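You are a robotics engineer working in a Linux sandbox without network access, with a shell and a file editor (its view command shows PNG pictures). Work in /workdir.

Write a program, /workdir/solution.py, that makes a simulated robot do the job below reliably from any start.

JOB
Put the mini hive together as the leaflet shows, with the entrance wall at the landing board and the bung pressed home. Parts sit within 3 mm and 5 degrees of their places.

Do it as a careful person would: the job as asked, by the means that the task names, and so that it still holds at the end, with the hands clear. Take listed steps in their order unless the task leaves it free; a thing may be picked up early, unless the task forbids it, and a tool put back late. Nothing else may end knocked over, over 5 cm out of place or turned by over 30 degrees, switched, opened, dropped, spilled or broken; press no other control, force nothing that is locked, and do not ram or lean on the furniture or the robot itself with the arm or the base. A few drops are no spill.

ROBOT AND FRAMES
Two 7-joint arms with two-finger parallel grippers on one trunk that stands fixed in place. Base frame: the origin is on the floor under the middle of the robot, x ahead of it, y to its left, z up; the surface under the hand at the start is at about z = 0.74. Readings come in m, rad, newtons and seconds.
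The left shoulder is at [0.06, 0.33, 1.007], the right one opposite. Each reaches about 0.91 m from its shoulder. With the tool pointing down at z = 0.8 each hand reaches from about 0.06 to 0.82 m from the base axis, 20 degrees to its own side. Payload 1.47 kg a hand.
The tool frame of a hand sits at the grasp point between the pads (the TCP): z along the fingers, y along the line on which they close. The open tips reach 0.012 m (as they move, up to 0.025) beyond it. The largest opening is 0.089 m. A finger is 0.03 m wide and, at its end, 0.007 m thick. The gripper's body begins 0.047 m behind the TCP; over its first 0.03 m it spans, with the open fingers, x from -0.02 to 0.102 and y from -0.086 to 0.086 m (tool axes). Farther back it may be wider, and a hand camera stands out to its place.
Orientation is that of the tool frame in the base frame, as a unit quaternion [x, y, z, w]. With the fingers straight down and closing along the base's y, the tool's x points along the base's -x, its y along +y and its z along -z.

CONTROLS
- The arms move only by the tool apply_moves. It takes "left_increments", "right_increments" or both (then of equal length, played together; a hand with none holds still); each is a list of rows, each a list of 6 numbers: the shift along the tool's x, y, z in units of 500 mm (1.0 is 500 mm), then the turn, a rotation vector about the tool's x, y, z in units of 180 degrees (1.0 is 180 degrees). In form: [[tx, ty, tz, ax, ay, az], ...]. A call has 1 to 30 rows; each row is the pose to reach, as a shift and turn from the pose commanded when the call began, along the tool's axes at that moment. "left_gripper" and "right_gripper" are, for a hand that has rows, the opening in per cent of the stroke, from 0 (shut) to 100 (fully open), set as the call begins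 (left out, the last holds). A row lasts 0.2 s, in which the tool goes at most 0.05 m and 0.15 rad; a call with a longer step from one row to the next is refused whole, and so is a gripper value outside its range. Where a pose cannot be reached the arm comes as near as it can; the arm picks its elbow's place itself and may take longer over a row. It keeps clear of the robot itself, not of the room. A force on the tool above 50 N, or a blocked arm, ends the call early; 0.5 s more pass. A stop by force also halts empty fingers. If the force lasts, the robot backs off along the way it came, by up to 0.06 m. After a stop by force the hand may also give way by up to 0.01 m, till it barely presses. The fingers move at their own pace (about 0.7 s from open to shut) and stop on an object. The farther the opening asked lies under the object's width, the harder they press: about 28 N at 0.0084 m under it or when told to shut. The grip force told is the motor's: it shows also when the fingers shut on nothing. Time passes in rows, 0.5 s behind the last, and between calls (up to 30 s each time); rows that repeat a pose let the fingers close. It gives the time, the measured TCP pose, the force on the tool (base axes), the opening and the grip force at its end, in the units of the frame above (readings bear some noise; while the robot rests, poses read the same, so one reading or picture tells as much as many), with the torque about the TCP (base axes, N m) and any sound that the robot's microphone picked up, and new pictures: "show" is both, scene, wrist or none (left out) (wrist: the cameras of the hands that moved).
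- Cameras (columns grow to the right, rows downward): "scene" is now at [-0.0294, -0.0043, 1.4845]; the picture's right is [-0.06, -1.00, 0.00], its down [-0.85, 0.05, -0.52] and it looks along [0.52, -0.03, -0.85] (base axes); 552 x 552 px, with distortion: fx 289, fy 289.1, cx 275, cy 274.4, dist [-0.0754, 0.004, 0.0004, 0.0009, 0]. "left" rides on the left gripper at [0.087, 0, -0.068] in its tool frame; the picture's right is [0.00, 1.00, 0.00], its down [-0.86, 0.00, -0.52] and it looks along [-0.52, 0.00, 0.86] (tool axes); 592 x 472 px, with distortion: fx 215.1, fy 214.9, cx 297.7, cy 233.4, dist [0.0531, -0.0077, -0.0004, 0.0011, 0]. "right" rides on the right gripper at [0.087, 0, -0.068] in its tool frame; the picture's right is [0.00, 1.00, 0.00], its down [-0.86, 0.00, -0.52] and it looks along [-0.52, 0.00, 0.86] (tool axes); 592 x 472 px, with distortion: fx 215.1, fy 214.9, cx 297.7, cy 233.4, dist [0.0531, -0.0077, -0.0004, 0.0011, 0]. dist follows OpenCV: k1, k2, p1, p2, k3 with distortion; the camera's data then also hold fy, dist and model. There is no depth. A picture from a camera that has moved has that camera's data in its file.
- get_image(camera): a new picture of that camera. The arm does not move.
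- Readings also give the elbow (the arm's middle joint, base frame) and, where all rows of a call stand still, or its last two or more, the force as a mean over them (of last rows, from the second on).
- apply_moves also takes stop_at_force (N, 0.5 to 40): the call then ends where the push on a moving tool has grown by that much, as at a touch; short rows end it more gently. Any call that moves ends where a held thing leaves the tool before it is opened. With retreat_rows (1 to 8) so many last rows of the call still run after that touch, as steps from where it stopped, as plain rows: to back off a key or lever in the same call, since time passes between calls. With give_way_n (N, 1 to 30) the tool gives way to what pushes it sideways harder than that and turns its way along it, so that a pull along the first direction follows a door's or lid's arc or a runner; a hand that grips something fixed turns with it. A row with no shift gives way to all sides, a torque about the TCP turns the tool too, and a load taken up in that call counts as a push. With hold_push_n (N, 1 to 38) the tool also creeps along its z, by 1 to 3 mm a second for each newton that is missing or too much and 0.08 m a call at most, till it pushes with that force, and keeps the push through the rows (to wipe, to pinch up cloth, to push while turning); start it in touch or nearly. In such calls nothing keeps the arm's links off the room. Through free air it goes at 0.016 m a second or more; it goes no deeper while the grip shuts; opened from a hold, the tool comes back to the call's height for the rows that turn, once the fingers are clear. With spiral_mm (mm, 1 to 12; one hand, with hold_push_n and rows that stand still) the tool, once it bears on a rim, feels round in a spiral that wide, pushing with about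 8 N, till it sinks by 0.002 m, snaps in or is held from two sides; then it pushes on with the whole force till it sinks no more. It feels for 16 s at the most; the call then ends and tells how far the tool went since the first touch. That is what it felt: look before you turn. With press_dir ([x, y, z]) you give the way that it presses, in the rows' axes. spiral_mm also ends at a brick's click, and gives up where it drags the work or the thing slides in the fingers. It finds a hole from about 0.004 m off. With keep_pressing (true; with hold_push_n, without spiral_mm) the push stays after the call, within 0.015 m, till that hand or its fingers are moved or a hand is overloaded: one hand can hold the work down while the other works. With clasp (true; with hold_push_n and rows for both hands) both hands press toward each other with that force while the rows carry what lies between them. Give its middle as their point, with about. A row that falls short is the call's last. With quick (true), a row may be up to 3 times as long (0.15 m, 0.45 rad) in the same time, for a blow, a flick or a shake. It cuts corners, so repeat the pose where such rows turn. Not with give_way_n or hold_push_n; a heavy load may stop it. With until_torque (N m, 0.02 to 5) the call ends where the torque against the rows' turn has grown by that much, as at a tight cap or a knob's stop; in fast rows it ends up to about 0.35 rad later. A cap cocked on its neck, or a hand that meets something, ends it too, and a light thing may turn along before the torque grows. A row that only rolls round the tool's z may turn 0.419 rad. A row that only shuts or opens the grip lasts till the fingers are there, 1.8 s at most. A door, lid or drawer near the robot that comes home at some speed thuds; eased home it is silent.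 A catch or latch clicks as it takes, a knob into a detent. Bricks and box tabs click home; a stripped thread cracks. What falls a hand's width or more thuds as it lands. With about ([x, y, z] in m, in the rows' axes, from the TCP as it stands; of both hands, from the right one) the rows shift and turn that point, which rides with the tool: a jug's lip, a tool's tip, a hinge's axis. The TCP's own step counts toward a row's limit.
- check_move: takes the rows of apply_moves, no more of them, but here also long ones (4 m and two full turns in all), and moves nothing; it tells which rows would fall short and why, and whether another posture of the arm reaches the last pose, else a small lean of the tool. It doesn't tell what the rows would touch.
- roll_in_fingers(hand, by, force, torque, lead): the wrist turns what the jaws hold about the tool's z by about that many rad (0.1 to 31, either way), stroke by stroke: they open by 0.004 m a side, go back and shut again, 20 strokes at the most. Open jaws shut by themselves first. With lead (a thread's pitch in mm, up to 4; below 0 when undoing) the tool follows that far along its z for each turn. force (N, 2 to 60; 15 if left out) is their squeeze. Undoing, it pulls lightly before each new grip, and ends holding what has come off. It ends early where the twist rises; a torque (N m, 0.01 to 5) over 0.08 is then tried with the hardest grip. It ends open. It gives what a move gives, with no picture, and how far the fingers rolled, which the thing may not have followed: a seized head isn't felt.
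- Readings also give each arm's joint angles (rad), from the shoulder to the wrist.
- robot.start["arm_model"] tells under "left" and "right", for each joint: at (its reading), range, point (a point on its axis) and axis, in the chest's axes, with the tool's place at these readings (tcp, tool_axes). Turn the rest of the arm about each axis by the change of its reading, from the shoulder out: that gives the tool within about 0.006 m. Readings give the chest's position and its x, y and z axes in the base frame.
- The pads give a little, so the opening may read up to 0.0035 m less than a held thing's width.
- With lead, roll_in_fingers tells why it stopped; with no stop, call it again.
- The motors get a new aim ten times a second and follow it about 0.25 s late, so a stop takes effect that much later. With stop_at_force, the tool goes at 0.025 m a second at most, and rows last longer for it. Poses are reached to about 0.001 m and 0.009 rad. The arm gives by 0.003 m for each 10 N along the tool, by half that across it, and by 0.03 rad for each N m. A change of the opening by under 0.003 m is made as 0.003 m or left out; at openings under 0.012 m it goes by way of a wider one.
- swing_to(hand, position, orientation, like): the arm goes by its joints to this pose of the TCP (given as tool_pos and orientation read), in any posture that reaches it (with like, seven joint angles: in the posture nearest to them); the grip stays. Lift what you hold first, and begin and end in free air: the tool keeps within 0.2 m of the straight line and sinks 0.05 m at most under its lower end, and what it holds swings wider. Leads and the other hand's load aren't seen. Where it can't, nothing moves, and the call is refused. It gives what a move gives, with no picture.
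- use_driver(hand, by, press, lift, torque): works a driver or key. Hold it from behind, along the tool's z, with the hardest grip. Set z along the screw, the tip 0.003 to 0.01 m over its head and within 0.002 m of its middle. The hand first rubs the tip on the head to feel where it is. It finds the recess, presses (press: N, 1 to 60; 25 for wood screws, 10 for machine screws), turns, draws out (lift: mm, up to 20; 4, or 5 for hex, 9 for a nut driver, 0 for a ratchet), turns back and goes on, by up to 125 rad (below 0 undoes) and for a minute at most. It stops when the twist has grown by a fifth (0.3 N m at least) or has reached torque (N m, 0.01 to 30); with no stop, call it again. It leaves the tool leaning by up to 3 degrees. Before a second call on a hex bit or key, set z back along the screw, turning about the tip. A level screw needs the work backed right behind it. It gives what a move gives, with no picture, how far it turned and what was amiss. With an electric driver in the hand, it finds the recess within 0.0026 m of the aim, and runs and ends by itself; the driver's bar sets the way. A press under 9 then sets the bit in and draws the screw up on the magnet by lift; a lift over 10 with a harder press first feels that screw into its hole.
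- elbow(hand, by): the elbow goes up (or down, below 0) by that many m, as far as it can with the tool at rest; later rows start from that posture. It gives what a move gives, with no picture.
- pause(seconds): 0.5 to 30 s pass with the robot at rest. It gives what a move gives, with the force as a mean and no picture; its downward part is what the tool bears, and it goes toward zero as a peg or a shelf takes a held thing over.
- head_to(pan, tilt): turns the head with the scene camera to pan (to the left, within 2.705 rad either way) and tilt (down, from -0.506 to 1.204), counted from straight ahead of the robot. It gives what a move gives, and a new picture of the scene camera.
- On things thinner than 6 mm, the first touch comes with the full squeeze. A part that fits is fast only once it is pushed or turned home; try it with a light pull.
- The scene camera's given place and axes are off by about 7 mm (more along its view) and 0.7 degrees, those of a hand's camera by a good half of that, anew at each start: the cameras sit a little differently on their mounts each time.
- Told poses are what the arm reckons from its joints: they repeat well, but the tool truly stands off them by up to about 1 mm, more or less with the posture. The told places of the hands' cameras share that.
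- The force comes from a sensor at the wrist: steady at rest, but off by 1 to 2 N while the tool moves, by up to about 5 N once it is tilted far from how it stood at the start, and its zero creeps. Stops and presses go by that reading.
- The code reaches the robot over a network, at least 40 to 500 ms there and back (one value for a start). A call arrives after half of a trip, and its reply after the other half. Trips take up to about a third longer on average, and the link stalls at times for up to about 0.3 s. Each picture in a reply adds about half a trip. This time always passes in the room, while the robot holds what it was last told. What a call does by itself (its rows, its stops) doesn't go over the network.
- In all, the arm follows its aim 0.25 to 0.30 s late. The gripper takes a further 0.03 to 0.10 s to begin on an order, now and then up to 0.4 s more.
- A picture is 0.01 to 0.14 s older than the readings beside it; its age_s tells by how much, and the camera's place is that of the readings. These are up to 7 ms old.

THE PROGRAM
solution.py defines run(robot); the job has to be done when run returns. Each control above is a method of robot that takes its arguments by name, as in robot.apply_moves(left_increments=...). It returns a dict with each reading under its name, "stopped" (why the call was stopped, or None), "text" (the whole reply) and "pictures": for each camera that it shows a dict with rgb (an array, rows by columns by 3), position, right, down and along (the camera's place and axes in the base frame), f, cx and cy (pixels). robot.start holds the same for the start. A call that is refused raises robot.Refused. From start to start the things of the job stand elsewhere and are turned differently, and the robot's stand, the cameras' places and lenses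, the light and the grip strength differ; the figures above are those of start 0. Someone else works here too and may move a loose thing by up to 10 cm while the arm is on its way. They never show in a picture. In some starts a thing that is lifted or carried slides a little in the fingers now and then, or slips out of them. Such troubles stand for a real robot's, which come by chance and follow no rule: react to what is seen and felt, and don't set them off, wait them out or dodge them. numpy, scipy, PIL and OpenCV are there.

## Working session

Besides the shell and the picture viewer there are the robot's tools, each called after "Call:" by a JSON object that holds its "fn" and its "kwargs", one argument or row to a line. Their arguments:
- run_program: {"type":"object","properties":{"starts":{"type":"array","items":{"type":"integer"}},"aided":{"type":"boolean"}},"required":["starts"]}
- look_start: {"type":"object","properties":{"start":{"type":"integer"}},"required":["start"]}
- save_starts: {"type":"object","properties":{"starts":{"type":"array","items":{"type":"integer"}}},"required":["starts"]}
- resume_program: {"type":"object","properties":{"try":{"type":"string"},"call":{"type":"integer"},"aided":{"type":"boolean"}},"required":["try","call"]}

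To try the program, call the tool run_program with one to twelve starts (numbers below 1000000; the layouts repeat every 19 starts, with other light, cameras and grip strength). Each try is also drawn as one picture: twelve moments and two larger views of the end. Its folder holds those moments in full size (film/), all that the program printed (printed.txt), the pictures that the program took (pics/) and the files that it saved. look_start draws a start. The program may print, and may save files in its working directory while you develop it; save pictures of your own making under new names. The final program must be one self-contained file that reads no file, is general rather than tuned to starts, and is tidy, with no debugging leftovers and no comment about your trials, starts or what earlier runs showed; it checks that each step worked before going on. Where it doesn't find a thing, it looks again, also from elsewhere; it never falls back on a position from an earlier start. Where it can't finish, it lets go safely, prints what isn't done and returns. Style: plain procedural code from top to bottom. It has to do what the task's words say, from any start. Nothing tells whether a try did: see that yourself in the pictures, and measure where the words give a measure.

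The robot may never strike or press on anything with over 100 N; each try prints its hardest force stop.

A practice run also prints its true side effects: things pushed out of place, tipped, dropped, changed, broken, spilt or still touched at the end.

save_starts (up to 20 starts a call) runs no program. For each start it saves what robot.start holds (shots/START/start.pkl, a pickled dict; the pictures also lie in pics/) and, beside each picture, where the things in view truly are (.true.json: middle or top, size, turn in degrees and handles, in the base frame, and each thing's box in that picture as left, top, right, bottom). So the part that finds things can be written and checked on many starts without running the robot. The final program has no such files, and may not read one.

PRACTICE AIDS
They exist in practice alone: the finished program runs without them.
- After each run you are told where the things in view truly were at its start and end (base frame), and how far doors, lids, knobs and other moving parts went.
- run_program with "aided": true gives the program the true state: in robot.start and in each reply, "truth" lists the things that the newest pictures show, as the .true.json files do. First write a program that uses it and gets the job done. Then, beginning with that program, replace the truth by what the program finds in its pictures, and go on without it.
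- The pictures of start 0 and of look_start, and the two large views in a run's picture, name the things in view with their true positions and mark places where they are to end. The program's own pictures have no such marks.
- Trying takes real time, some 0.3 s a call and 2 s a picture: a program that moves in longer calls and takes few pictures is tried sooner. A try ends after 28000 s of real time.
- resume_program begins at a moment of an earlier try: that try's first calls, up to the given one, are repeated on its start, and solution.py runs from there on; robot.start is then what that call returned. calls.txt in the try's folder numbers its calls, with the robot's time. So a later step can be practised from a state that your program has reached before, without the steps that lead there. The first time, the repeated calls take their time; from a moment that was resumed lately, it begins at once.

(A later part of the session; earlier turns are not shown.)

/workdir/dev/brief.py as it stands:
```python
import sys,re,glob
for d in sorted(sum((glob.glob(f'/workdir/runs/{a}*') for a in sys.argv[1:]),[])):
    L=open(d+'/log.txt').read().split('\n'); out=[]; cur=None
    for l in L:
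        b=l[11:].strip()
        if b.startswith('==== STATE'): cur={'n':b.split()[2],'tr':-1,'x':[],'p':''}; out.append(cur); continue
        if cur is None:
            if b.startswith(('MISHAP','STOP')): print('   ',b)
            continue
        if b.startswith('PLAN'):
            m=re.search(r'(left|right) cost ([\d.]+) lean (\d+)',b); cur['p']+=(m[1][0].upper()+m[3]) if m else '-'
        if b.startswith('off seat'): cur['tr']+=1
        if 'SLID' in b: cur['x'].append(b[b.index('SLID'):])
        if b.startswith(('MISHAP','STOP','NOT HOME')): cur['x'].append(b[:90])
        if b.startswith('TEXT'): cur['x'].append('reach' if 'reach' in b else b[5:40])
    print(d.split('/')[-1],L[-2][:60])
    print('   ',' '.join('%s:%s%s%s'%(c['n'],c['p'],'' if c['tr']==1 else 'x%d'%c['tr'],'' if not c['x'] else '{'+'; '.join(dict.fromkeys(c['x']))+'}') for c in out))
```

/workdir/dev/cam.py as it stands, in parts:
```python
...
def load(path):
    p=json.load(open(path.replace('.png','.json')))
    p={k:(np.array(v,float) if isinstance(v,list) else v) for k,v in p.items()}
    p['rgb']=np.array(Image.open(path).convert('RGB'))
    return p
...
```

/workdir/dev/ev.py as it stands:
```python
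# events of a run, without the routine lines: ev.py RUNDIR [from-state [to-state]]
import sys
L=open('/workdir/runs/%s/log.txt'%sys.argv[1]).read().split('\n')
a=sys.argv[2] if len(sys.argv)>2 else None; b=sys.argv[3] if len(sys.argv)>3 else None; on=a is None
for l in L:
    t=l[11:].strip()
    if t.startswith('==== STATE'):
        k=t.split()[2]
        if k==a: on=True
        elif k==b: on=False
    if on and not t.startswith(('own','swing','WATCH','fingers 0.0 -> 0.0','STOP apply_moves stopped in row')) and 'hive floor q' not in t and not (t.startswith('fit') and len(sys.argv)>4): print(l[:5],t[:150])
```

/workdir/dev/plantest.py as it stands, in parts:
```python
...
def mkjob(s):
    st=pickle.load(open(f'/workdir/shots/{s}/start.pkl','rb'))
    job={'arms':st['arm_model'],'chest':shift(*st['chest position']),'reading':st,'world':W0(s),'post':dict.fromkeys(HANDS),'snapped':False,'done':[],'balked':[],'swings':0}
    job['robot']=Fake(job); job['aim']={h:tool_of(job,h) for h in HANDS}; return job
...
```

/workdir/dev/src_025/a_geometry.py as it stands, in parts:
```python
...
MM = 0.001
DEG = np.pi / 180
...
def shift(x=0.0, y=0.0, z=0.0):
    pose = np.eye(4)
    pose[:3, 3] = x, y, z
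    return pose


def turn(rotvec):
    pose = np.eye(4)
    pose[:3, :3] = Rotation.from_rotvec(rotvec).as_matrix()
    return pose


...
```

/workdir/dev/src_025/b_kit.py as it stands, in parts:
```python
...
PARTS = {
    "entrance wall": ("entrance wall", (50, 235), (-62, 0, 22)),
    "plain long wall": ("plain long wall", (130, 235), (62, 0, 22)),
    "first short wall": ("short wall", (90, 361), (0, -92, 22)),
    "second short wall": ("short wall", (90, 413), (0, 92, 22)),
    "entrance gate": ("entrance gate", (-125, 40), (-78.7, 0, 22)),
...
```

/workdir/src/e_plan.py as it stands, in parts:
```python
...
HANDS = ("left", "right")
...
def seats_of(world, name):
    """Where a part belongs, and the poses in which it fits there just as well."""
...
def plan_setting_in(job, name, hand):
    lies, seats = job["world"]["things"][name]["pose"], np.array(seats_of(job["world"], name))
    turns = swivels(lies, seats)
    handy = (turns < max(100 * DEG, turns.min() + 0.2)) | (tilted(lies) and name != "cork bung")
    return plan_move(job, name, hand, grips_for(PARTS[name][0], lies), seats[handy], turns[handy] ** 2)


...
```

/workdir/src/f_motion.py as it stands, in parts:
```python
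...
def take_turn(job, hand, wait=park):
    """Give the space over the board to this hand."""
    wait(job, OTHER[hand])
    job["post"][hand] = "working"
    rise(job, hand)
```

Call:
{"fn": "run_program", "kwargs": {
  "starts": [57,58,59,60,61,62,63,64,65,66,67,68],
  "aided": true
}}

```text
start 57: the program ran to its end; ended at 824 s after 511 calls; force stops 0; side effects: none; picture: runs/026_start57/film.png
truly, at the start (base frame, m): entrance wall middle [0.474, 0.185, 0.802], turned -90.0 degrees; short wall middle [0.51, 0.363, 0.802], turned -90.0 degrees; plain long wall middle [0.546, 0.185, 0.802], turned 90.0 degrees; short wall middle [0.51, 0.311, 0.802], turned -90.0 degrees; wax frame middle [0.325, 0.355, 0.797], turned -90.0 degrees; wax frame middle [0.325, 0.299, 0.797], turned -90.0 degrees; wax frame middle [0.325, 0.243, 0.797], turned -90.0 degrees; wax frame middle [0.325, 0.187, 0.797], turned -90.0 degrees; frame feeder middle [0.325, 0.131, 0.797], turned -90.0 degrees; entrance gate middle [0.295, -0.01, 0.77], turned -90.0 degrees; crown board middle [0.295, -0.324, 0.761], turned 95.0 degrees; hive roof middle [0.51, -0.34, 0.791], turned -90.0 degrees; cork bung middle [0.233, -0.179, 0.756], turned 111.0 degrees; hive floor middle [0.471, -0.05, 0.813], turned -90.0 degrees; mini hive work board middle [0.42, -0.05, 0.753], turned -90.0 degrees; little blue t-shirt middle [0.736, 0.333, 0.775], its own corners (two of the hem, then the upper outer ends) [[0.661, 0.335, 0.742], [0.727, 0.34, 0.741], [0.789, 0.242, 0.741], [0.678, 0.415, 0.741]], the middle of its top edge [0.826, 0.31, 0.742], 21% lying open
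truly, at the end (base frame, m): entrance wall middle [0.433, -0.049, 0.824], turned -90.0 degrees; short wall middle [0.491, -0.141, 0.824], turned -90.0 degrees; entrance gate middle [0.412, -0.05, 0.792], turned -90.0 degrees; hive roof middle [0.49, -0.049, 0.906], turned -90.0 degrees
Starting over: the cork bung is not between the fingers.
The hive is built.

start 58: the program ran to its end; ended at 663 s after 461 calls; force stops 0; side effects: none; picture: runs/026_start58/film.png
truly, at the start (base frame, m): entrance wall middle [0.474, 0.035, 0.802], turned -90.0 degrees; short wall middle [0.51, 0.213, 0.802], turned -90.0 degrees; plain long wall middle [0.546, 0.035, 0.802], turned 90.0 degrees; short wall middle [0.51, 0.161, 0.802], turned -90.0 degrees; wax frame middle [0.325, 0.205, 0.797], turned -90.0 degrees; wax frame middle [0.325, 0.149, 0.797], turned -90.0 degrees; wax frame middle [0.325, 0.093, 0.797], turned -90.0 degrees; wax frame middle [0.325, 0.037, 0.797], turned -90.0 degrees; frame feeder middle [0.325, -0.019, 0.797], turned -90.0 degrees; entrance gate middle [0.295, -0.16, 0.77], turned -90.0 degrees; crown board middle [0.323, -0.49, 0.761], turned -90.0 degrees; hive roof middle [0.51, -0.49, 0.791], turned -90.0 degrees; cork bung middle [0.269, -0.287, 0.759], turned 142.0 degrees; hive floor middle [0.471, -0.2, 0.813], turned -90.0 degrees; mini hive work board middle [0.42, -0.2, 0.753], turned -90.0 degrees
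truly, at the end (base frame, m): entrance wall middle [0.432, -0.199, 0.824], turned -90.0 degrees; short wall middle [0.49, -0.108, 0.824], turned -90.0 degrees; short wall middle [0.491, -0.292, 0.824], turned -90.0 degrees; entrance gate middle [0.411, -0.2, 0.792], turned -90.0 degrees; hive roof middle [0.489, -0.2, 0.906], turned -90.0 degrees
The hive is built.

start 59: the program ran to its end; ended at 727 s after 435 calls; force stops 0; side effects: none; picture: runs/026_start59/film.png
truly, at the start (base frame, m): entrance wall middle [0.524, 0.185, 0.802], turned -90.0 degrees; short wall middle [0.56, 0.363, 0.802], turned -90.0 degrees; plain long wall middle [0.596, 0.185, 0.802], turned 90.0 degrees; short wall middle [0.56, 0.311, 0.802], turned -90.0 degrees; wax frame middle [0.375, 0.355, 0.797], turned -90.0 degrees; wax frame middle [0.375, 0.299, 0.797], turned -90.0 degrees; wax frame middle [0.375, 0.243, 0.797], turned -90.0 degrees; wax frame middle [0.375, 0.187, 0.797], turned -90.0 degrees; frame feeder middle [0.375, 0.131, 0.797], turned -90.0 degrees; entrance gate middle [0.345, -0.01, 0.77], turned -90.0 degrees; crown board middle [0.373, -0.34, 0.761], turned -90.0 degrees; hive roof middle [0.56, -0.34, 0.791], turned -90.0 degrees; cork bung middle [0.307, -0.168, 0.759], turned -53.0 degrees; hive floor middle [0.521, -0.05, 0.813], turned -90.0 degrees; mini hive work board middle [0.47, -0.05, 0.753], turned -90.0 degrees; little blue t-shirt middle [0.786, 0.333, 0.775], its own corners (two of the hem, then the upper outer ends) [[0.711, 0.335, 0.742], [0.777, 0.34, 0.741], [0.839, 0.242, 0.741], [0.728, 0.416, 0.741]], the middle of its top edge [0.876, 0.31, 0.742], 21% lying open
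truly, at the end (base frame, m): entrance wall middle [0.482, -0.049, 0.824], turned -90.0 degrees; short wall middle [0.54, 0.043, 0.824], turned -90.0 degrees; short wall middle [0.54, -0.141, 0.824], turned -90.0 degrees; entrance gate middle [0.461, -0.05, 0.792], turned -90.0 degrees; hive roof middle [0.541, -0.049, 0.906], turned -90.0 degrees
The hive is built.

start 60: the program ran to its end; ended at 378 s after 202 calls; force stops 0; side effects: none; picture: runs/026_start60/film.png
truly, at the start (base frame, m): entrance wall middle [0.474, 0.035, 0.802], turned -90.0 degrees; short wall middle [0.51, 0.213, 0.802], turned -90.0 degrees; plain long wall middle [0.546, 0.035, 0.802], turned 90.0 degrees; short wall middle [0.51, 0.161, 0.802], turned -90.0 degrees; wax frame middle [0.325, 0.205, 0.797], turned -90.0 degrees; wax frame middle [0.325, 0.149, 0.797], turned -90.0 degrees; wax frame middle [0.325, 0.093, 0.797], turned -90.0 degrees; wax frame middle [0.325, 0.037, 0.797], turned -90.0 degrees; frame feeder middle [0.325, -0.019, 0.797], turned -90.0 degrees; entrance gate middle [0.295, -0.16, 0.77], turned -90.0 degrees; crown board middle [0.323, -0.49, 0.761], turned -90.0 degrees; hive roof middle [0.51, -0.49, 0.791], turned -90.0 degrees; cork bung middle [0.331, -0.301, 0.759], turned -108.0 degrees; hive floor middle [0.471, -0.2, 0.813], turned -90.0 degrees; mini hive work board middle [0.42, -0.2, 0.753], turned -90.0 degrees; little blue t-shirt middle [0.736, 0.183, 0.775], its own corners (two of the hem, then the upper outer ends) [[0.661, 0.185, 0.742], [0.727, 0.19, 0.741], [0.789, 0.092, 0.741], [0.678, 0.265, 0.741]], the middle of its top edge [0.826, 0.16, 0.742], 21% lying open
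truly, at the end (base frame, m): entrance wall middle [0.433, -0.201, 0.824], turned -90.0 degrees; short wall middle [0.491, -0.109, 0.824], turned -90.0 degrees; plain long wall middle [0.548, -0.201, 0.824], turned 90.0 degrees; short wall middle [0.491, -0.293, 0.824], turned -90.0 degrees; wax frame middle [0.325, 0.205, 0.797], turned -90.0 degrees; wax frame middle [0.325, 0.149, 0.797], turned -90.0 degrees; wax frame middle [0.325, 0.093, 0.797], turned -90.0 degrees; wax frame middle [0.325, 0.037, 0.797], turned -90.0 degrees; frame feeder middle [0.325, -0.019, 0.797], turned -90.0 degrees; entrance gate middle [0.277, -0.25, 0.752], turned -120.0 degrees; crown board middle [0.323, -0.49, 0.761], turned -90.0 degrees; hive roof middle [0.51, -0.49, 0.791], turned -90.0 degrees; cork bung middle [0.331, -0.301, 0.759], turned -108.0 degrees
Starting over: the left hand did not get where it should: stopped in row 4 (left hand): the held thing left the tool; the commanded pose is now the measured one.
Stopped: the right hand did not get where it should: out of reach. Not put in: entrance gate, first wax frame, second wax frame, third wax frame, fourth wax frame, frame feeder, crown board, cork bung, hive roof.

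start 61: the program ran to its end; ended at 840 s after 450 calls; force stops 0; side effects: none; picture: runs/026_start61/film.png
truly, at the start (base frame, m): entrance wall middle [0.624, 0.085, 0.802], turned -90.0 degrees; short wall middle [0.66, 0.263, 0.802], turned -90.0 degrees; plain long wall middle [0.696, 0.085, 0.802], turned 90.0 degrees; short wall middle [0.66, 0.211, 0.802], turned -90.0 degrees; wax frame middle [0.475, 0.255, 0.797], turned -90.0 degrees; wax frame middle [0.475, 0.199, 0.797], turned -90.0 degrees; wax frame middle [0.475, 0.143, 0.797], turned -90.0 degrees; wax frame middle [0.475, 0.087, 0.797], turned -90.0 degrees; frame feeder middle [0.475, 0.031, 0.797], turned -90.0 degrees; entrance gate middle [0.445, -0.11, 0.77], turned -90.0 degrees; crown board middle [0.473, -0.44, 0.761], turned -90.0 degrees; hive roof middle [0.66, -0.44, 0.791], turned -90.0 degrees; cork bung middle [0.475, -0.246, 0.759], turned -152.0 degrees; mini hive work board middle [0.57, -0.15, 0.753], turned -90.0 degrees; hive floor middle [0.621, -0.15, 0.813], turned -90.0 degrees
truly, at the end (base frame, m): entrance wall middle [0.583, -0.149, 0.824], turned -90.0 degrees; short wall middle [0.641, -0.057, 0.824], turned -90.0 degrees; short wall middle [0.641, -0.241, 0.824], turned -90.0 degrees; entrance gate middle [0.561, -0.15, 0.792], turned -90.0 degrees; hive roof middle [0.64, -0.148, 0.906], turned -90.0 degrees
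The hive is built.

start 62: the program ran to its end; ended at 753 s after 444 calls; force stops 0; side effects: none; picture: runs/026_start62/film.png
truly, at the start (base frame, m): entrance wall middle [0.624, 0.135, 0.802], turned -90.0 degrees; short wall middle [0.66, 0.313, 0.802], turned -90.0 degrees; plain long wall middle [0.696, 0.135, 0.802], turned 90.0 degrees; short wall middle [0.66, 0.261, 0.802], turned -90.0 degrees; wax frame middle [0.475, 0.305, 0.797], turned -90.0 degrees; wax frame middle [0.475, 0.249, 0.797], turned -90.0 degrees; wax frame middle [0.475, 0.193, 0.797], turned -90.0 degrees; wax frame middle [0.475, 0.137, 0.797], turned -90.0 degrees; frame feeder middle [0.475, 0.081, 0.797], turned -90.0 degrees; entrance gate middle [0.445, -0.06, 0.77], turned -90.0 degrees; crown board middle [0.473, -0.39, 0.761], turned -90.0 degrees; hive roof middle [0.66, -0.39, 0.791], turned -90.0 degrees; cork bung middle [0.399, -0.201, 0.759], turned -39.0 degrees; mini hive work board middle [0.57, -0.1, 0.753], turned -90.0 degrees; hive floor middle [0.621, -0.1, 0.813], turned -90.0 degrees
truly, at the end (base frame, m): entrance wall middle [0.583, -0.1, 0.824], turned -90.0 degrees; short wall middle [0.641, -0.008, 0.824], turned -90.0 degrees; short wall middle [0.642, -0.192, 0.824], turned -90.0 degrees; entrance gate middle [0.562, -0.1, 0.792], turned -90.0 degrees; hive roof middle [0.641, -0.1, 0.906], turned -90.0 degrees
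The hive is built.

start 63: the program ran to its end; ended at 707 s after 451 calls; force stops 0; side effects: none; picture: runs/026_start63/film.png
truly, at the start (base frame, m): entrance wall middle [0.474, 0.035, 0.802], turned -90.0 degrees; short wall middle [0.51, 0.213, 0.802], turned -90.0 degrees; plain long wall middle [0.546, 0.035, 0.802], turned 90.0 degrees; short wall middle [0.51, 0.161, 0.802], turned -90.0 degrees; wax frame middle [0.325, 0.205, 0.797], turned -90.0 degrees; wax frame middle [0.325, 0.149, 0.797], turned -90.0 degrees; wax frame middle [0.325, 0.093, 0.797], turned -90.0 degrees; wax frame middle [0.325, 0.037, 0.797], turned -90.0 degrees; frame feeder middle [0.325, -0.019, 0.797], turned -90.0 degrees; entrance gate middle [0.295, -0.16, 0.77], turned -90.0 degrees; crown board middle [0.334, -0.525, 0.761], turned 90.0 degrees; hive roof middle [0.51, -0.49, 0.791], turned -90.0 degrees; cork bung middle [0.288, -0.343, 0.759], turned 55.0 degrees; hive floor middle [0.471, -0.2, 0.813], turned -90.0 degrees; mini hive work board middle [0.42, -0.2, 0.753], turned -90.0 degrees; little blue t-shirt middle [0.736, 0.183, 0.775], its own corners (two of the hem, then the upper outer ends) [[0.661, 0.185, 0.742], [0.727, 0.19, 0.741], [0.789, 0.092, 0.741], [0.678, 0.265, 0.741]], the middle of its top edge [0.826, 0.16, 0.742], 21% lying open
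truly, at the end (base frame, m): entrance wall middle [0.433, -0.199, 0.824], turned -90.0 degrees; short wall middle [0.491, -0.108, 0.824], turned -90.0 degrees; short wall middle [0.491, -0.292, 0.824], turned -90.0 degrees; entrance gate middle [0.412, -0.2, 0.792], turned -90.0 degrees; hive roof middle [0.49, -0.2, 0.906], turned -90.0 degrees
The hive is built.

start 64: the program ran to its end; ended at 811 s after 516 calls; force stops 0; side effects: none; picture: runs/026_start64/film.png
truly, at the start (base frame, m): entrance wall middle [0.574, 0.035, 0.802], turned -90.0 degrees; short wall middle [0.61, 0.213, 0.802], turned -90.0 degrees; plain long wall middle [0.646, 0.035, 0.802], turned 90.0 degrees; short wall middle [0.61, 0.161, 0.802], turned -90.0 degrees; wax frame middle [0.425, 0.205, 0.797], turned -90.0 degrees; wax frame middle [0.425, 0.149, 0.797], turned -90.0 degrees; wax frame middle [0.425, 0.093, 0.797], turned -90.0 degrees; wax frame middle [0.425, 0.037, 0.797], turned -90.0 degrees; frame feeder middle [0.425, -0.019, 0.797], turned -90.0 degrees; entrance gate middle [0.395, -0.16, 0.77], turned -90.0 degrees; crown board middle [0.423, -0.49, 0.761], turned -90.0 degrees; hive roof middle [0.61, -0.49, 0.791], turned -90.0 degrees; cork bung middle [0.322, -0.264, 0.749], turned -20.0 degrees; hive floor middle [0.571, -0.2, 0.813], turned -90.0 degrees; mini hive work board middle [0.52, -0.2, 0.753], turned -90.0 degrees; mini hive leaflet middle [0.88, -0.436, 0.873], turned -100.0 degrees
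truly, at the end (base frame, m): entrance wall middle [0.532, -0.199, 0.824], turned -90.0 degrees; short wall middle [0.59, -0.107, 0.824], turned -90.0 degrees; short wall middle [0.59, -0.291, 0.824], turned -90.0 degrees; entrance gate middle [0.511, -0.2, 0.792], turned -90.0 degrees; hive roof middle [0.589, -0.199, 0.906], turned -90.0 degrees
Starting over: the left hand did not get where it should: stopped in row 3 (left hand): the held thing left the tool; the commanded pose is now the measured one.
Starting over: the left hand did not get where it should: stopped in row 1 (left hand): the held thing left the tool; the commanded pose is now the measured one.
The hive is built.

start 65: the program ran to its end; ended at 637 s after 403 calls; force stops 0; side effects: none; picture: runs/026_start65/film.png
truly, at the start (base frame, m): entrance wall middle [0.524, 0.085, 0.802], turned -90.0 degrees; short wall middle [0.56, 0.263, 0.802], turned -90.0 degrees; plain long wall middle [0.596, 0.085, 0.802], turned 90.0 degrees; short wall middle [0.56, 0.211, 0.802], turned -90.0 degrees; wax frame middle [0.375, 0.255, 0.797], turned -90.0 degrees; wax frame middle [0.375, 0.199, 0.797], turned -90.0 degrees; wax frame middle [0.375, 0.143, 0.797], turned -90.0 degrees; wax frame middle [0.375, 0.087, 0.797], turned -90.0 degrees; frame feeder middle [0.375, 0.031, 0.797], turned -90.0 degrees; entrance gate middle [0.345, -0.11, 0.77], turned -90.0 degrees; crown board middle [0.373, -0.44, 0.761], turned -90.0 degrees; hive roof middle [0.56, -0.44, 0.791], turned -90.0 degrees; cork bung middle [0.39, -0.283, 0.759], turned -47.0 degrees; hive floor middle [0.521, -0.15, 0.813], turned -90.0 degrees; mini hive work board middle [0.47, -0.15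, 0.753], turned -90.0 degrees; mini hive leaflet middle [0.791, -0.313, 0.873], turned -93.0 degrees
truly, at the end (base frame, m): entrance wall middle [0.483, -0.149, 0.824], turned -90.0 degrees; short wall middle [0.54, -0.058, 0.824], turned -90.0 degrees; entrance gate middle [0.461, -0.15, 0.792], turned -90.0 degrees; hive roof middle [0.54, -0.148, 0.906], turned -90.0 degrees
The hive is built.

start 66: the program ran to its end; ended at 599 s after 427 calls; force stops 0; side effects: none; picture: runs/026_start66/film.png
truly, at the start (base frame, m): entrance wall middle [0.524, 0.035, 0.802], turned -90.0 degrees; short wall middle [0.56, 0.213, 0.802], turned -90.0 degrees; plain long wall middle [0.596, 0.035, 0.802], turned 90.0 degrees; short wall middle [0.56, 0.161, 0.802], turned -90.0 degrees; wax frame middle [0.375, 0.205, 0.797], turned -90.0 degrees; wax frame middle [0.375, 0.149, 0.797], turned -90.0 degrees; wax frame middle [0.375, 0.093, 0.797], turned -90.0 degrees; wax frame middle [0.375, 0.037, 0.797], turned -90.0 degrees; frame feeder middle [0.375, -0.019, 0.797], turned -90.0 degrees; entrance gate middle [0.345, -0.16, 0.77], turned -90.0 degrees; crown board middle [0.373, -0.49, 0.761], turned -90.0 degrees; hive roof middle [0.56, -0.49, 0.791], turned -90.0 degrees; cork bung middle [0.276, -0.277, 0.751], turned -173.0 degrees; mini hive work board middle [0.47, -0.2, 0.753], turned -90.0 degrees; hive floor middle [0.521, -0.2, 0.813], turned -90.0 degrees; little blue t-shirt middle [0.786, 0.183, 0.775], its own corners (two of the hem, then the upper outer ends) [[0.711, 0.184, 0.742], [0.777, 0.19, 0.741], [0.839, 0.091, 0.741], [0.728, 0.265, 0.741]], the middle of its top edge [0.876, 0.16, 0.742],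 21% lying open
truly, at the end (base frame, m): entrance wall middle [0.483, -0.2, 0.824], turned -90.0 degrees; short wall middle [0.54, -0.108, 0.824], turned -90.0 degrees; short wall middle [0.54, -0.293, 0.824], turned -90.0 degrees; entrance gate middle [0.461, -0.201, 0.792], turned -90.0 degrees; hive roof middle [0.54, -0.2, 0.906], turned -90.0 degrees
The hive is built.

start 67: the program ran to its end; ended at 878 s after 471 calls; force stops 0; side effects: none; picture: runs/026_start67/film.png
truly, at the start (base frame, m): entrance wall middle [0.624, 0.035, 0.802], turned -90.0 degrees; short wall middle [0.66, 0.213, 0.802], turned -90.0 degrees; plain long wall middle [0.696, 0.035, 0.802], turned 90.0 degrees; short wall middle [0.66, 0.161, 0.802], turned -90.0 degrees; wax frame middle [0.475, 0.205, 0.797], turned -90.0 degrees; wax frame middle [0.475, 0.149, 0.797], turned -90.0 degrees; wax frame middle [0.475, 0.093, 0.797], turned -90.0 degrees; wax frame middle [0.475, 0.037, 0.797], turned -90.0 degrees; frame feeder middle [0.475, -0.019, 0.797], turned -90.0 degrees; entrance gate middle [0.445, -0.16, 0.77], turned -90.0 degrees; crown board middle [0.473, -0.49, 0.761], turned -90.0 degrees; hive roof middle [0.66, -0.49, 0.791], turned -90.0 degrees; cork bung middle [0.377, -0.304, 0.754], turned -169.0 degrees; mini hive work board middle [0.57, -0.2, 0.753], turned -90.0 degrees; hive floor middle [0.621, -0.2, 0.813], turned -90.0 degrees
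truly, at the end (base frame, m): entrance wall middle [0.583, -0.199, 0.824], turned -90.0 degrees; short wall middle [0.64, -0.108, 0.824], turned -90.0 degrees; short wall middle [0.641, -0.292, 0.824], turned -90.0 degrees; entrance gate middle [0.561, -0.201, 0.792], turned -90.0 degrees; hive roof middle [0.64, -0.2, 0.906], turned -90.0 degrees
Starting over: the crown board is not between the fingers.
The hive is built.

start 68: the program ran to its end; ended at 669 s after 433 calls; force stops 0; side effects: none; picture: runs/026_start68/film.png
truly, at the start (base frame, m): entrance wall middle [0.574, 0.135, 0.802], turned -90.0 degrees; short wall middle [0.61, 0.313, 0.802], turned -90.0 degrees; plain long wall middle [0.646, 0.135, 0.802], turned 90.0 degrees; short wall middle [0.61, 0.261, 0.802], turned -90.0 degrees; wax frame middle [0.425, 0.305, 0.797], turned -90.0 degrees; wax frame middle [0.425, 0.249, 0.797], turned -90.0 degrees; wax frame middle [0.425, 0.193, 0.797], turned -90.0 degrees; wax frame middle [0.425, 0.137, 0.797], turned -90.0 degrees; frame feeder middle [0.425, 0.081, 0.797], turned -90.0 degrees; entrance gate middle [0.395, -0.06, 0.77], turned -90.0 degrees; crown board middle [0.423, -0.39, 0.761], turned -90.0 degrees; hive roof middle [0.61, -0.39, 0.791], turned -90.0 degrees; cork bung middle [0.349, -0.241, 0.759], turned -46.0 degrees; hive floor middle [0.571, -0.1, 0.813], turned -90.0 degrees; mini hive work board middle [0.52, -0.1, 0.753], turned -90.0 degrees
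truly, at the end (base frame, m): entrance wall middle [0.533, -0.1, 0.824], turned -90.0 degrees; short wall middle [0.591, -0.008, 0.824], turned -90.0 degrees; short wall middle [0.591, -0.192, 0.824], turned -90.0 degrees; entrance gate middle [0.512, -0.101, 0.792], turned -90.0 degrees; hive roof middle [0.591, -0.1, 0.906], turned -90.0 degrees
The hive is built.
```

```bash
cd /workdir; python3 dev/brief.py 026 | cut -c1-330; python3 dev/acc.py 026; python3 dev/ev.py 026_start60 4 | cut -c1-200
```

```text
026_start57  511   824 real 1247 s, cpu 84 s
    0:L0 1:L0 2:L0 3:L0 4:L22 5:L12 6:L12 7:L12 8:L0 9:L0 10:R12 11:-L28-L28R5L9R5L9{reach; MISHAP the cork bung is not between the fingers; heard: snap} 12:R12L0x3
026_start58  461   663 real 1093 s, cpu 69 s
    0:L0x2 1:L24 2:L43 3:L0 4:L22x3 5:L0 6:L12 7:L12 8:L24 9:L24 10:R0 11:R14{heard: snap} 12:R0
026_start59  435   727 real 1134 s, cpu 69 s
    0:L0 1:L12 2:L12 3:L0 4:L22 5:L0 6:L0 7:L0 8:L0 9:L12 10:R0 11:R0{heard: snap} 12:R0
026_start60  202   378 real 653 s, cpu 88 s
    0:L0 1:L24 2:L43 3:L0 4:L22---R1L1{STOP apply_moves stopped in row 4 (left hand): the held thing left the tool; the commanded; MISHAP the left hand did not get where it should: stopped in row 4 (left hand): the held t; NOT HOME entrance gate [-25.7 4.7 38.1 | 0.03 -0.02 0.22]; reach; MISHAP the right hand did not get where i
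026_start61  450   840 real 1271 s, cpu 69 s
    0:L24 1:L43R43 2:L51R43 3:L12 4:L22 5:L24 6:L24 7:L24 8:L34 9:L43 10:R0 11:R0{heard: snap} 12:R0
026_start62  444   753 real 1169 s, cpu 68 s
    0:L12 1:L43 2:L34 3:L12 4:L22 5:L12 6:L12 7:L24 8:L24 9:L34 10:R0 11:R0{heard: snap} 12:R0
026_start63  451   707 real 1133 s, cpu 70 s
    0:L0 1:L24 2:L43 3:L0 4:L22x2{SLID [4.7 -0.2 2.1 | -0.02 -8.71 -0.02]} 5:L0 6:L12 7:L12 8:L24 9:L34 10:R0 11:R14{heard: snap} 12:R0
026_start64  516   811 real 1237 s, cpu 79 s
    0:L24 1:L43 2:L51R24{SLID [-0.1 0.0 -3.1 | 0.11 0.60 0.05]} 3:L12 4:L22 5:L12 6:L24L24{STOP apply_moves stopped in row 3 (left hand): the held thing left the tool; the commanded; MISHAP the left hand did not get where it should: stopped in row 3 (left hand): the held t; SLID [-0.9 -0.3 -2.4 | 0.18 -0.25 -0.05]} 7:L34L34{STOP
026_start65  403   637 real 1016 s, cpu 69 s
    0:L0 1:L24 2:L34 3:L0 4:L22 5:L0 6:L12 7:L12 8:L12 9:L24 10:R0 11:R0{heard: snap} 12:R0
026_start66  427   599 real 974 s, cpu 67 s
    0:L12 1:L34 2:L43 3:L12 4:L22 5:L12 6:L12 7:L24 8:L34 9:L43 10:R0 11:R22{heard: snap} 12:R0
026_start67  471   878 real 1293 s, cpu 73 s
    0:L24x2 1:L51R34 2:-R34 3:L24 4:L22 5:L24 6:L34 7:L43 8:L43R0 9:L58R0 10:R0R0{MISHAP the crown board is not between the fingers} 11:R14{heard: snap} 12:R0
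026_start68  433   669 real 1066 s, cpu 69 s
    0:L0 1:L24 2:L34 3:L0 4:L22 5:L0 6:L12 7:L12 8:L12 9:L24 10:R0 11:R0{heard: snap} 12:R0
026_start57 13 board[-0.1  1.   0.5] bung[-0.1  1.   0.5] roof[-1.1  0.   0. ] worst 1.6
026_start58 13 board[0.9 1.  0.5] bung[0.9 1.  0.5] roof[-1.1  0.   0. ] worst 2.3
026_start59 13 board[1.9 0.  0.5] bung[1.9 0.  0.5] roof[0.9 0.  0. ] worst 2.0
026_start60 4  worst 1.3
026_start61 13 board[ 0.9 -1.   0.5] bung[ 0.9 -1.   0.5] roof[-1.1  1.   0. ] worst 1.6
026_start62 13 board[0.9 2.  0.5] bung[0.9 2.  0.5] roof[-0.1  0.   0. ] worst 2.2
026_start63 13 board[-0.1  1.   0.5] bung[-0.1  1.   0.5] roof[-1.1 -1.   0. ] worst 1.6
026_start64 13 board[-1.1 -1.   0.5] bung[-1.1 -1.   0.5] roof[-1.1  1.   0. ] worst 2.2
026_start65 13 board[-0.1  0.   0.5] bung[-0.1  0.   0.5] roof[-0.1  1.   0. ] worst 1.4
026_start66 13 board[-1.1  1.   0.5] bung[-1.1  1.   0.5] roof[-0.1  1.   0. ] worst 1.6
026_start67 13 board[-1.1  2.   0.5] bung[-1.1  2.   0.5] roof[-0.1  0.   0. ] worst 2.3
026_start68 13 board[0.9 0.  0.5] bung[0.9 0.  0.5] roof[-0.1  0.   0. ] worst 1.4
entrance wall    12 mean [0.2 0.2 0.  0.  0. ] sd [0.5 0.6 0.  0.  0. ] max [0.9 1.  0.  0.  0. ]
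plain long wall  12 mean [-0.3  0.4  0.   0.   0. ] sd [0.4 0.8 0.  0.  0. ] max [1.1 1.  0.  0.  0. ]
short wall       24 mean [ 0.1 -0.1  0.   0.   0. ] sd [0.4 0.6 0.  0.  0. ] max [0.9 1.  0.  0.  0. ]
entrance gate    11 mean [-0.1 -0.6  0.5  0.   0. ] sd [0.3 0.5 0.  0.  0. ] max [1.  1.  0.5 0.  0. ]
wax frame        44 mean [0.1 0.9 0.5 0.  0. ] sd [0.7 0.7 0.  0.2 0. ] max [1.1 2.  0.5 1.  0. ]
frame feeder     11 mean [ 0.1 -0.1  0.5  0.   0. ] sd [0.6 0.5 0.  0.  0. ] max [1.1 1.  0.5 0.  0. ]
crown board      11 mean [0.2 0.5 0.5 0.  0. ] sd [1. 1. 0. 0. 0.] max [1.9 2.  0.5 0.  0. ]
cork bung        11 mean [ 0.2  0.5  0.5 23.3  0. ] sd [ 1.   1.   0.  51.8  0. ] max [ 1.9  2.   0.5 82.   0. ]
hive roof        11 mean [-0.5  0.3  0.   0.   0. ] sd [0.6 0.6 0.  0.  0. ] max [1.1 1.  0.  0.  0. ]
 135  ==== STATE 4 entrance gate
 136  PLAN entrance gate left cost 2.8 lean 22 x [-0.9 -0.  -0.4] tcp [-14.   0.  40.]
 138  fit#67 entrance gate q0.97 n35 [-0.0 -0.1 -0.0 | 0.00 0.00 0.05]
 139  fingers 84.0 -> 84.0 F [1.1, -0.3, 1.6]
 141  fit#68 entrance gate q0.85 n59 [-0.1 0.3 -0.1 | -0.00 0.00 0.17]
 143  lower free left -0.2 step 5 F [0.7, -0.4, 1.8] M [0.06, 0.2, 0.03]
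 144  fingers 0.0 -> 69.9 F [0.8, -0.4, 1.6]
 147  MISHAP the left hand did not get where it should: stopped in row 4 (left hand): the held thing left the tool; the commanded pose is now the measured o
 148  fingers 74.5 -> 75.2 F [0.9, -0.3, 1.2]
 152  fit#71 entrance gate q0.28 n106 [-0.4 0.3 0.3 | 0.15 -0.11 -0.11]
 157  search#72 entrance gate q0.46 n242 [ 408.4 -192.7  789. ] yaw 0.7 tilt 7.0 1.0s
 157  NOT HOME entrance gate [-25.7 4.7 38.1 | 0.03 -0.02 0.22]
 166  TUMBLED#73 entrance gate q0.94 n182 [ 353.5 -173.4  752.8] yaw -170.6 tilt 89.2 19.4s TRUE entrance gate [ 0.5 -0.4  0.8] 90
 168  PLAN entrance gate left None
 169  PLAN entrance gate right None
 170  PLAN entrance gate left None
 171  PLAN entrance gate right cost 11.0 lean 1 x [-1.  0. -0.] tcp [17.  0. 22.]
 171  STAND w70 [-20.0 300.0 2.0 | 127.28 -0.00 127.28] lean 0
 172  PLAN entrance gate left cost 7.6 lean 1 x [-1.  0. -0.] tcp [17.  0. 22.]
 172  STAND w70 [-160.0 -40.0 2.0 | 110.40 -29.58 110.40] lean 0
 174  fit#74 entrance gate q0.85 n51 [-0.2 -0.2 -0.3 | 0.58 0.05 0.11]
 175  fingers 84.0 -> 84.0 F [0.3, -0.1, 0.0]
 177  fit#75 entrance gate q0.87 n102 [0.2 0.1 -0.0 | -0.12 -0.94 0.27]
 180  lower free left 0.2 step 5 F [0.3, -0.2, 0.0] M [0.02, 0.03, 0.01]
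 181  fingers 0.0 -> 69.9 F [0.2, 0.1, 0.2]
 185  search#77 entrance gate q0.75 n151 [ 262.2 -241.3  924.1] yaw -2.6 tilt 90.9 0.3s
 185  fit#78 entrance gate q0.75 n152 [-0.2 -0.1 1.4 | 0.22 -1.24 -0.33]
 185  off seat [172.1 0.1 2.3 | 0.09 -1.18 -0.46]
 187  search#80 entrance gate q0.76 n151 [ 260.6 -241.   792.5] yaw 177.8 tilt 89.7 0.3s
 187  fit#81 entrance gate q0.76 n151 [-0.2 -0.0 1.5 | 0.23 -1.29 -0.24]
 187  off seat [40.4 0.7 0.7 | 0.32 0.04 0.19]
 189  lower TOUCH left 6.3 step 1 F [0.3, -0.1, 0.8] M [-0.03, 0.04, 0.02]
 190  fingers 74.5 -> 74.3 F [0.3, 0.2, 0.3]
 200  TEXT right hand out of reach, approached as far as the arm can: row 11 (row 11: the arm would meet the robot's body; short by 0.008 m and 0.122 rad)
 201  TEXT right hand out of reach, approached as far as the arm can: row 1 (row 1: the arm would meet the robot's body; short by 0.008 m and 0.122 rad)
 201  MISHAP the right hand did not get where it should: out of reach
 202  real 653 s, cpu 88 s
 
```

```bash
cd /workdir/dev; export OMP_NUM_THREADS=1 OPENBLAS_NUM_THREADS=1; sed -n 1,11p plantest.py; cat > gmap.py <<'EOF'
from plantest import *
from multiprocessing import Pool
def case(a):
    s,hand=a
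    job=mkjob(s); w=job['world']; name='entrance gate'
    for n in PARTS:
        if n==name: break
        w['things'][n]['pose']=seats_of(w,n)[0]
    take_turn(job,hand); b=w['things']['board']['pose']; out='start %d %s board %s\n'%(s,hand,b[:2,3]); t0=time.time(); cnt=0
    for x,y in ((-150,-80),(-100,-60),(-80,80),(-140,120),(0,150),(90,235),(90,330),(0,400),(150,150),(-100,-140)):
        out+='%5d %4d:'%(x,y)
        for a in range(0,360,30):
            p=b@shift(x*MM,y*MM,0.002)@turn(Z*a*DEG)@turn(-Y*np.pi/2)@shift(z=-0.02); w['things'][name]['pose']=p
            r=plan_setting_in(job,name,hand); out+=' %3s'%('%.0f'%r['cost'] if r else '.'); cnt+=1
        out+='\n'
    return out+'%.2f s each'%((time.time()-t0)/cnt)
if __name__=='__main__':
    with Pool(2) as P:
        for o in P.imap(case,[(s,h) for s in (3,14) for h in HANDS]): print(o,flush=True)
EOF
python3 gmap.py
```

```text
from T import *
import sys
class Fake:
    def __init__(s,job): s.job=job
    def upd(s,h,q):
        j=s.job; T=arm_chain(j,h,q)[0][0]; r=dict(j['reading']); r[h+'_joint angles']=q[0]; r[h+'_tool_pos']=T[:3,3]; r[h+'_orientation']=Rotation.from_matrix(T[:3,:3]).as_quat(); r['stopped']=None; r['text']=''; return r
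    def apply_moves(s,**k):
        h='left' if 'left_increments' in k else 'right'; q=np.array(s.job['reading'][h+'_joint angles'])[None]; T0=arm_chain(s.job,h,q)[0][0]
        for row in k[h+'_increments']: q=follow(s.job,h,q,(T0@twist_pose(np.array(row)*np.repeat((0.5,np.pi),3)))[None],6)
        return s.upd(h,q)
    def swing_to(s,hand,position,orientation,like): s.job['swings']+=1; return s.upd(hand,np.array([like]))
start 3 left board [ 0.42 -0.2 ]
 -150  -80:   .   .   .   .   .   .   .  12   .  14  14  17
 -100  -60:   .   .   .   .   .   .   .   .   .  13  14  15
  -80   80:   .  13   .   .   .   .   .   .   .   .   .   .
 -140  120:  19   .  11  10  10   .   .   .   .   .   .   .
    0  150:   .   .   .   .   .   .   .   .   .   .   .   .
   90  235:   .  15   .   .   .   .   .   .  13  11  15   .
   90  330:   .   .   .  12   .   .   .   .   .  12   .   .
    0  400:   .   .   .   .   .  10  10   9  11   .   .   .
  150  150:   .   .   .   .   .   .   .   .   .   .  15   .
 -100 -140:   .   .   .   .   .   .   .   .  13  16   .   .
1.08 s each
start 3 right board [ 0.42 -0.2 ]
 -150  -80:   .   .   .   .   .   .   .   .   .   .   .   .
 -100  -60:   .   .   .   .   .   .   .   .   .   .   .   .
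  -80   80:   .   .   .   .   .   .   .   .   .   .   .   .
 -140  120:  24   .   .  21   .   .   .   .   .   .   .   .
    0  150:   .   .   .   .   .   .   .   .   .   .   .   .
   90  235:   .   .   .   .   .   .   .   .   .   .   .   .
   90  330:   .   .   .   .   .   .   .   .   .   .   .   .
    0  400:   .   .   .   .   .  16   .   .   .   .   .   .
  150  150:   .   .   .   .   .   .   .   .   .   .   .   .
 -100 -140:   .   .   .   .   .   .   .   .   .   .   .   .
1.10 s each
start 14 left board [ 0.62 -0.1 ]
 -150  -80:  15  13   .   .   .   .   .  12  10  11  13  15
 -100  -60:  16  14   .   .   .   .   .   .   .  12  14  16
  -80   80:   .  13   .   .   .   .   .   .   .   .   .   .
 -140  120:  17   .  11   9  10   .   .   .   .   .   .   .
    0  150:   .   .   .   .   .   .   .   .   .   .   .   .
   90  235:   .  17   .   .   .   .   .   .   .  13  16  16
   90  330:   .   .   .  15   .   .   .   .   .  13   .   .
    0  400:   .   .   .   .   .  11  13  11  12   .   .   .
  150  150:   .   .   .   .   .   .   .   .   .   .   .   .
 -100 -140:   .   .   .   .   .   .   .   .   .  14  13  16
1.10 s each
start 14 right board [ 0.62 -0.1 ]
 -150  -80:  18  19  12  11  10   9   .  11   9  11  11  13
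 -100  -60:  18  18  12  13  12   .   .   .   .  11  12  14
  -80   80:  25  16   .   .   .   .   .   .   .   .   .   .
 -140  120:  18   .  12  11  10   .   .   .   .   .   .   .
    0  150:   .   .   .   .   .   .   .   .   .   .   .   .
   90  235:   .   .   .   .   .   .   .   .   .   .   .   .
   90  330:   .   .   .   .   .   .   .   .   .   .   .   .
    0  400:   .   .   .   .   .   .   .   .   .   .   .   .
  150  150:   .   .   .   .   .   .   .   .   .   .   .   .
 -100 -140:   .   .  12  11  10   .   .   .  12  12  12  13
1.05 s each
```

```bash
cd /workdir; tail -12 runs/026_start60/calls.txt | cut -c1-260; ls runs/026_start60/pics | tail -4; grep -h "TEXT.*reach" runs/0{15,18,23,25,26}*/log.txt | cut -c12-200 | sed 's/[0-9.]\+/N/g' | sort | uniq -c
```

```text
191 352.6 s apply_moves
192 354.0 s apply_moves
193 359.9 s apply_moves
194 360.8 s apply_moves
195 362.2 s apply_moves
196 368.6 s swing_to
197 368.8 s get_image
198 371.3 s apply_moves
199 371.4 s get_image
200 375.2 s apply_moves
201 376.1 s apply_moves
202 377.7 s swing_to
231_right.json
231_right.png
233_right.json
233_right.png
      1    TEXT left hand out of reach, approached as far as the arm can: row N (row N: the arm would meet the other arm; short by N m and N rad)
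      2    TEXT right hand out of reach, approached as far as the arm can: row N (row N: the arm would meet the robot's body; short by N m and N rad)
```

```bash
cd /workdir; python3 - <<'E'
import json
for k in ('231','233'):
    j=json.load(open(f'runs/026_start60/pics/{k}_right.json')); print({a:j[a] for a in ('position','along','right') if a in j})
E
grep -l "meet the other arm" runs/*/log.txt; grep -B6 -A3 "meet the other arm" runs/026*/log.txt | cut -c1-200; python3 dev/ev.py 026_start57 11 x| cut -c1-170 | head -60
```

```text
{'position': [0.1935, -0.2395, 1.0629], 'along': [0.2089, 0.0013, -0.9779], 'right': [0.0018, 1.0, 0.0017]}
{'position': [0.1599, -0.1202, 1.0423], 'along': [0.3042, -0.3675, -0.8789], 'right': [0.7654, 0.6435, -0.0042]}
runs/026_start57/log.txt
runs/026_start57/log.txt- 371   585 PLAN cork bung right None
runs/026_start57/log.txt- 372   587 PLAN cork bung left cost 9.1 lean 28 x [-0.9  0.  -0.5] tcp [-3.  0. 36.]
runs/026_start57/log.txt- 373   591    swing left
runs/026_start57/log.txt- 375   593    fit#159 cork bung q0.74 n60 [0.4 0.1 1.4 | -0.27 -1.98 0.02]
runs/026_start57/log.txt- 376   594    fingers 50.0 -> 49.9 F [0.7, 0.0, -0.1]
runs/026_start57/log.txt- 378   596    fit#160 cork bung q0.68 n72 [-0.3 -0.4 1.1 | 0.61 1.31 0.03]
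runs/026_start57/log.txt: 380   600    TEXT left hand out of reach, approached as far as the arm can: row 7 (row 7: the arm would meet the other arm; short by 0.005 m and 0.0 rad)
runs/026_start57/log.txt- 380   600    lower free left 15.0 step 5 F [1.0, -0.2, -0.1] M [0.04, 0.12, 0.02]
runs/026_start57/log.txt- 381   602    fingers 0.0 -> 0.0 F [0.7, -0.3, -0.1]
runs/026_start57/log.txt- 381   602 MISHAP the cork bung is not between the fingers
 369  ==== STATE 11 cork bung
 369  PLAN cork bung right None
 370  PLAN cork bung left cost 9.0 lean 28 x [-0.9  0.  -0.5] tcp [-3.  0. 36.]
 371  PLAN cork bung right None
 372  PLAN cork bung left cost 9.1 lean 28 x [-0.9  0.  -0.5] tcp [-3.  0. 36.]
 375  fit#159 cork bung q0.74 n60 [0.4 0.1 1.4 | -0.27 -1.98 0.02]
 376  fingers 50.0 -> 49.9 F [0.7, 0.0, -0.1]
 378  fit#160 cork bung q0.68 n72 [-0.3 -0.4 1.1 | 0.61 1.31 0.03]
 380  TEXT left hand out of reach, approached as far as the arm can: row 7 (row 7: the arm would meet the other arm; short by 0.005 m and 0.0 rad)
 380  lower free left 15.0 step 5 F [1.0, -0.2, -0.1] M [0.04, 0.12, 0.02]
 381  MISHAP the cork bung is not between the fingers
 382  fingers 40.5 -> 40.0 F [0.9, -0.3, 0.1]
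 392  search#161 cork bung q0.74 n119 [ 239.7 -180.1  749.8] yaw -179.7 tilt 50.1 1.1s
 392  bungtilt#162 cork bung q0.74 n115 [ 232.4 -179.7  756. ] yaw 179.7 tilt 50.6 2.0s TRUE cork bung [0.4 0.3 1. ] 49
 394  PLAN cork bung right cost 13.4 lean 5 x [-1.   0.   0.1] tcp [-15.   0.  34.]
 395  PLAN cork bung left cost 9.2 lean 9 x [-1.   0.  -0.1] tcp [-9.  0. 36.]
 396  PLAN cork bung right cost 13.5 lean 5 x [-1.   0.   0.1] tcp [-15.   0.  34.]
 397  PLAN cork bung left cost 9.2 lean 9 x [-1.   0.  -0.1] tcp [-9.  0. 36.]
 400  fit#163 cork bung q0.73 n47 [0.4 0.4 0.6 | -0.16 0.41 -0.01]
 401  fingers 50.0 -> 49.6 F [0.2, -0.2, 0.4]
 403  fit#164 cork bung q0.64 n74 [-0.3 -0.0 1.0 | 1.95 0.60 0.04]
 405  lower free left 0.1 step 5 F [0.2, -0.3, 0.4] M [0.06, 0.03, 0.01]
 406  fingers 0.0 -> 35.7 F [0.1, -0.2, 0.4]
 413  fit#167 crown board q0.81 n455 [0.8 1.4 -1.0 | 0.02 0.02 -0.02]
 413  search#168 cork bung q0.71 n119 [491.3 -48.9 917.1] yaw -134.5 tilt 2.9 0.6s
 413  fit#169 cork bung q0.79 n117 [0.7 -0.2 -0.5 | -0.89 -2.04 0.67]
 413  off seat [2.4 -0.3 39.1 | -0.86 -2.27 0.70]
 415  lower free left -0.4 step 5 F [-3.0, -0.1, 3.4] M [0.24, -0.59, 0.22]
 417  fit#172 crown board q0.81 n477 [-0.2 0.3 -0.5 | 0.07 0.05 0.02]
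 417  search#173 cork bung q0.71 n115 [493.2 -46.7 889.2] yaw -134.8 tilt 5.2 0.5s
 417  fit#174 cork bung q0.76 n116 [0.6 -0.3 -0.6 | -0.84 -2.12 0.52]
 417  off seat [-0.4 -0.2 11.9 | 0.15 -0.12 0.08]
 421  lower TOUCH left 3.5 step 1 F [-3.0, 0.1, 3.6] M [0.18, -0.55, 0.23]
 422  fingers 40.5 -> 40.3 F [-2.8, -0.1, 3.0]
 430  lower free left 0.2 step 5 F [-0.3, 0.2, 0.2] M [-0.04, -0.01, -0.02]
 431  lower TOUCH left 4.9 step 2 F [-0.4, -0.2, 1.0] M [-0.01, -0.01, -0.02]
 434  TEXT heard: snap
 441  fit#177 crown board q0.81 n466 [-0.6 -1.6 1.3 | 0.06 -0.07 -0.05]
 441  fit#178 cork bung q0.68 n61 [0.5 -0.2 0.0 | 0.10 0.16 -0.00]
 441  crown after press [1.0 0.6 -0.4 | 0.15 0.40 0.34]
 441  HOME cork bung [0.5 -0.2 0.0 | 0.10 0.16 -0.00]
 441  ==== STATE 12 hive roof
 442  PLAN hive roof right cost 1.0 lean 12 x [ 0.   1.  -0.2] tcp [ 0.  5. 95.]
 444  fit#179 hive roof q0.95 n192 [0.4 0.6 0.1 | 0.02 -0.02 0.06]
 445  fingers 30.0 -> 30.4 F [-0.2, 0.1, 0.1]
 447  fit#180 hive roof q0.92 n226 [0.2 -1.0 0.3 | 0.11 0.00 0.04]
 449  lower free left -0.1 step 5 F [-0.1, -0.1, 0.0] M [0.01, 0.01, -0.02]
 450  fingers 0.0 -> 15.9 F [-0.3, -0.1, 0.3]
 455  search#183 hive roof q0.81 n452 [491.  -48.3 918.1] yaw 0.4 tilt 0.5 0.5s
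 455  fit#184 hive roof q0.81 n452 [0.5 -0.3 0.0 | -0.15 -0.24 0.05]
 455  off seat [1.1 0.3 52.3 | -0.26 0.02 0.20]
 457  lower free left -0.2 step 5 F [-0.3, 0.1, -3.4] M [0.0, -0.01, -0.01]
 459  search#187 hive roof q0.84 n464 [490.2 -50.2 892.6] yaw 0.4 tilt 0.5 0.6s
 459  fit#188 hive roof q0.84 n464 [0.5 0.1 -0.1 | 0.05 -0.11 0.17]
 459  off seat [0.3 -1.6 26.7 | -0.23 0.13 0.23]
 467  lower free left -0.7 step 1 F [0.0, 0.3, -3.4] M [-0.02, 0.02, -0.01]
 468  lower free left -0.2 step 4 F [0.1, 0.3, -3.1] M [0.0, 0.02, -0.02]
 469  lower TOUCH left 3.4 step 1 F [0.0, -0.1, -2.6] M [0.05, -0.01, -0.04]
 470  fingers 20.5 -> 20.9 F [0.0, -0.2, 0.0]
 476  fit#191 hive roof q0.84 n559 [-1.7 1.2 -0.1 | 0.22 0.19 -0.18]
```

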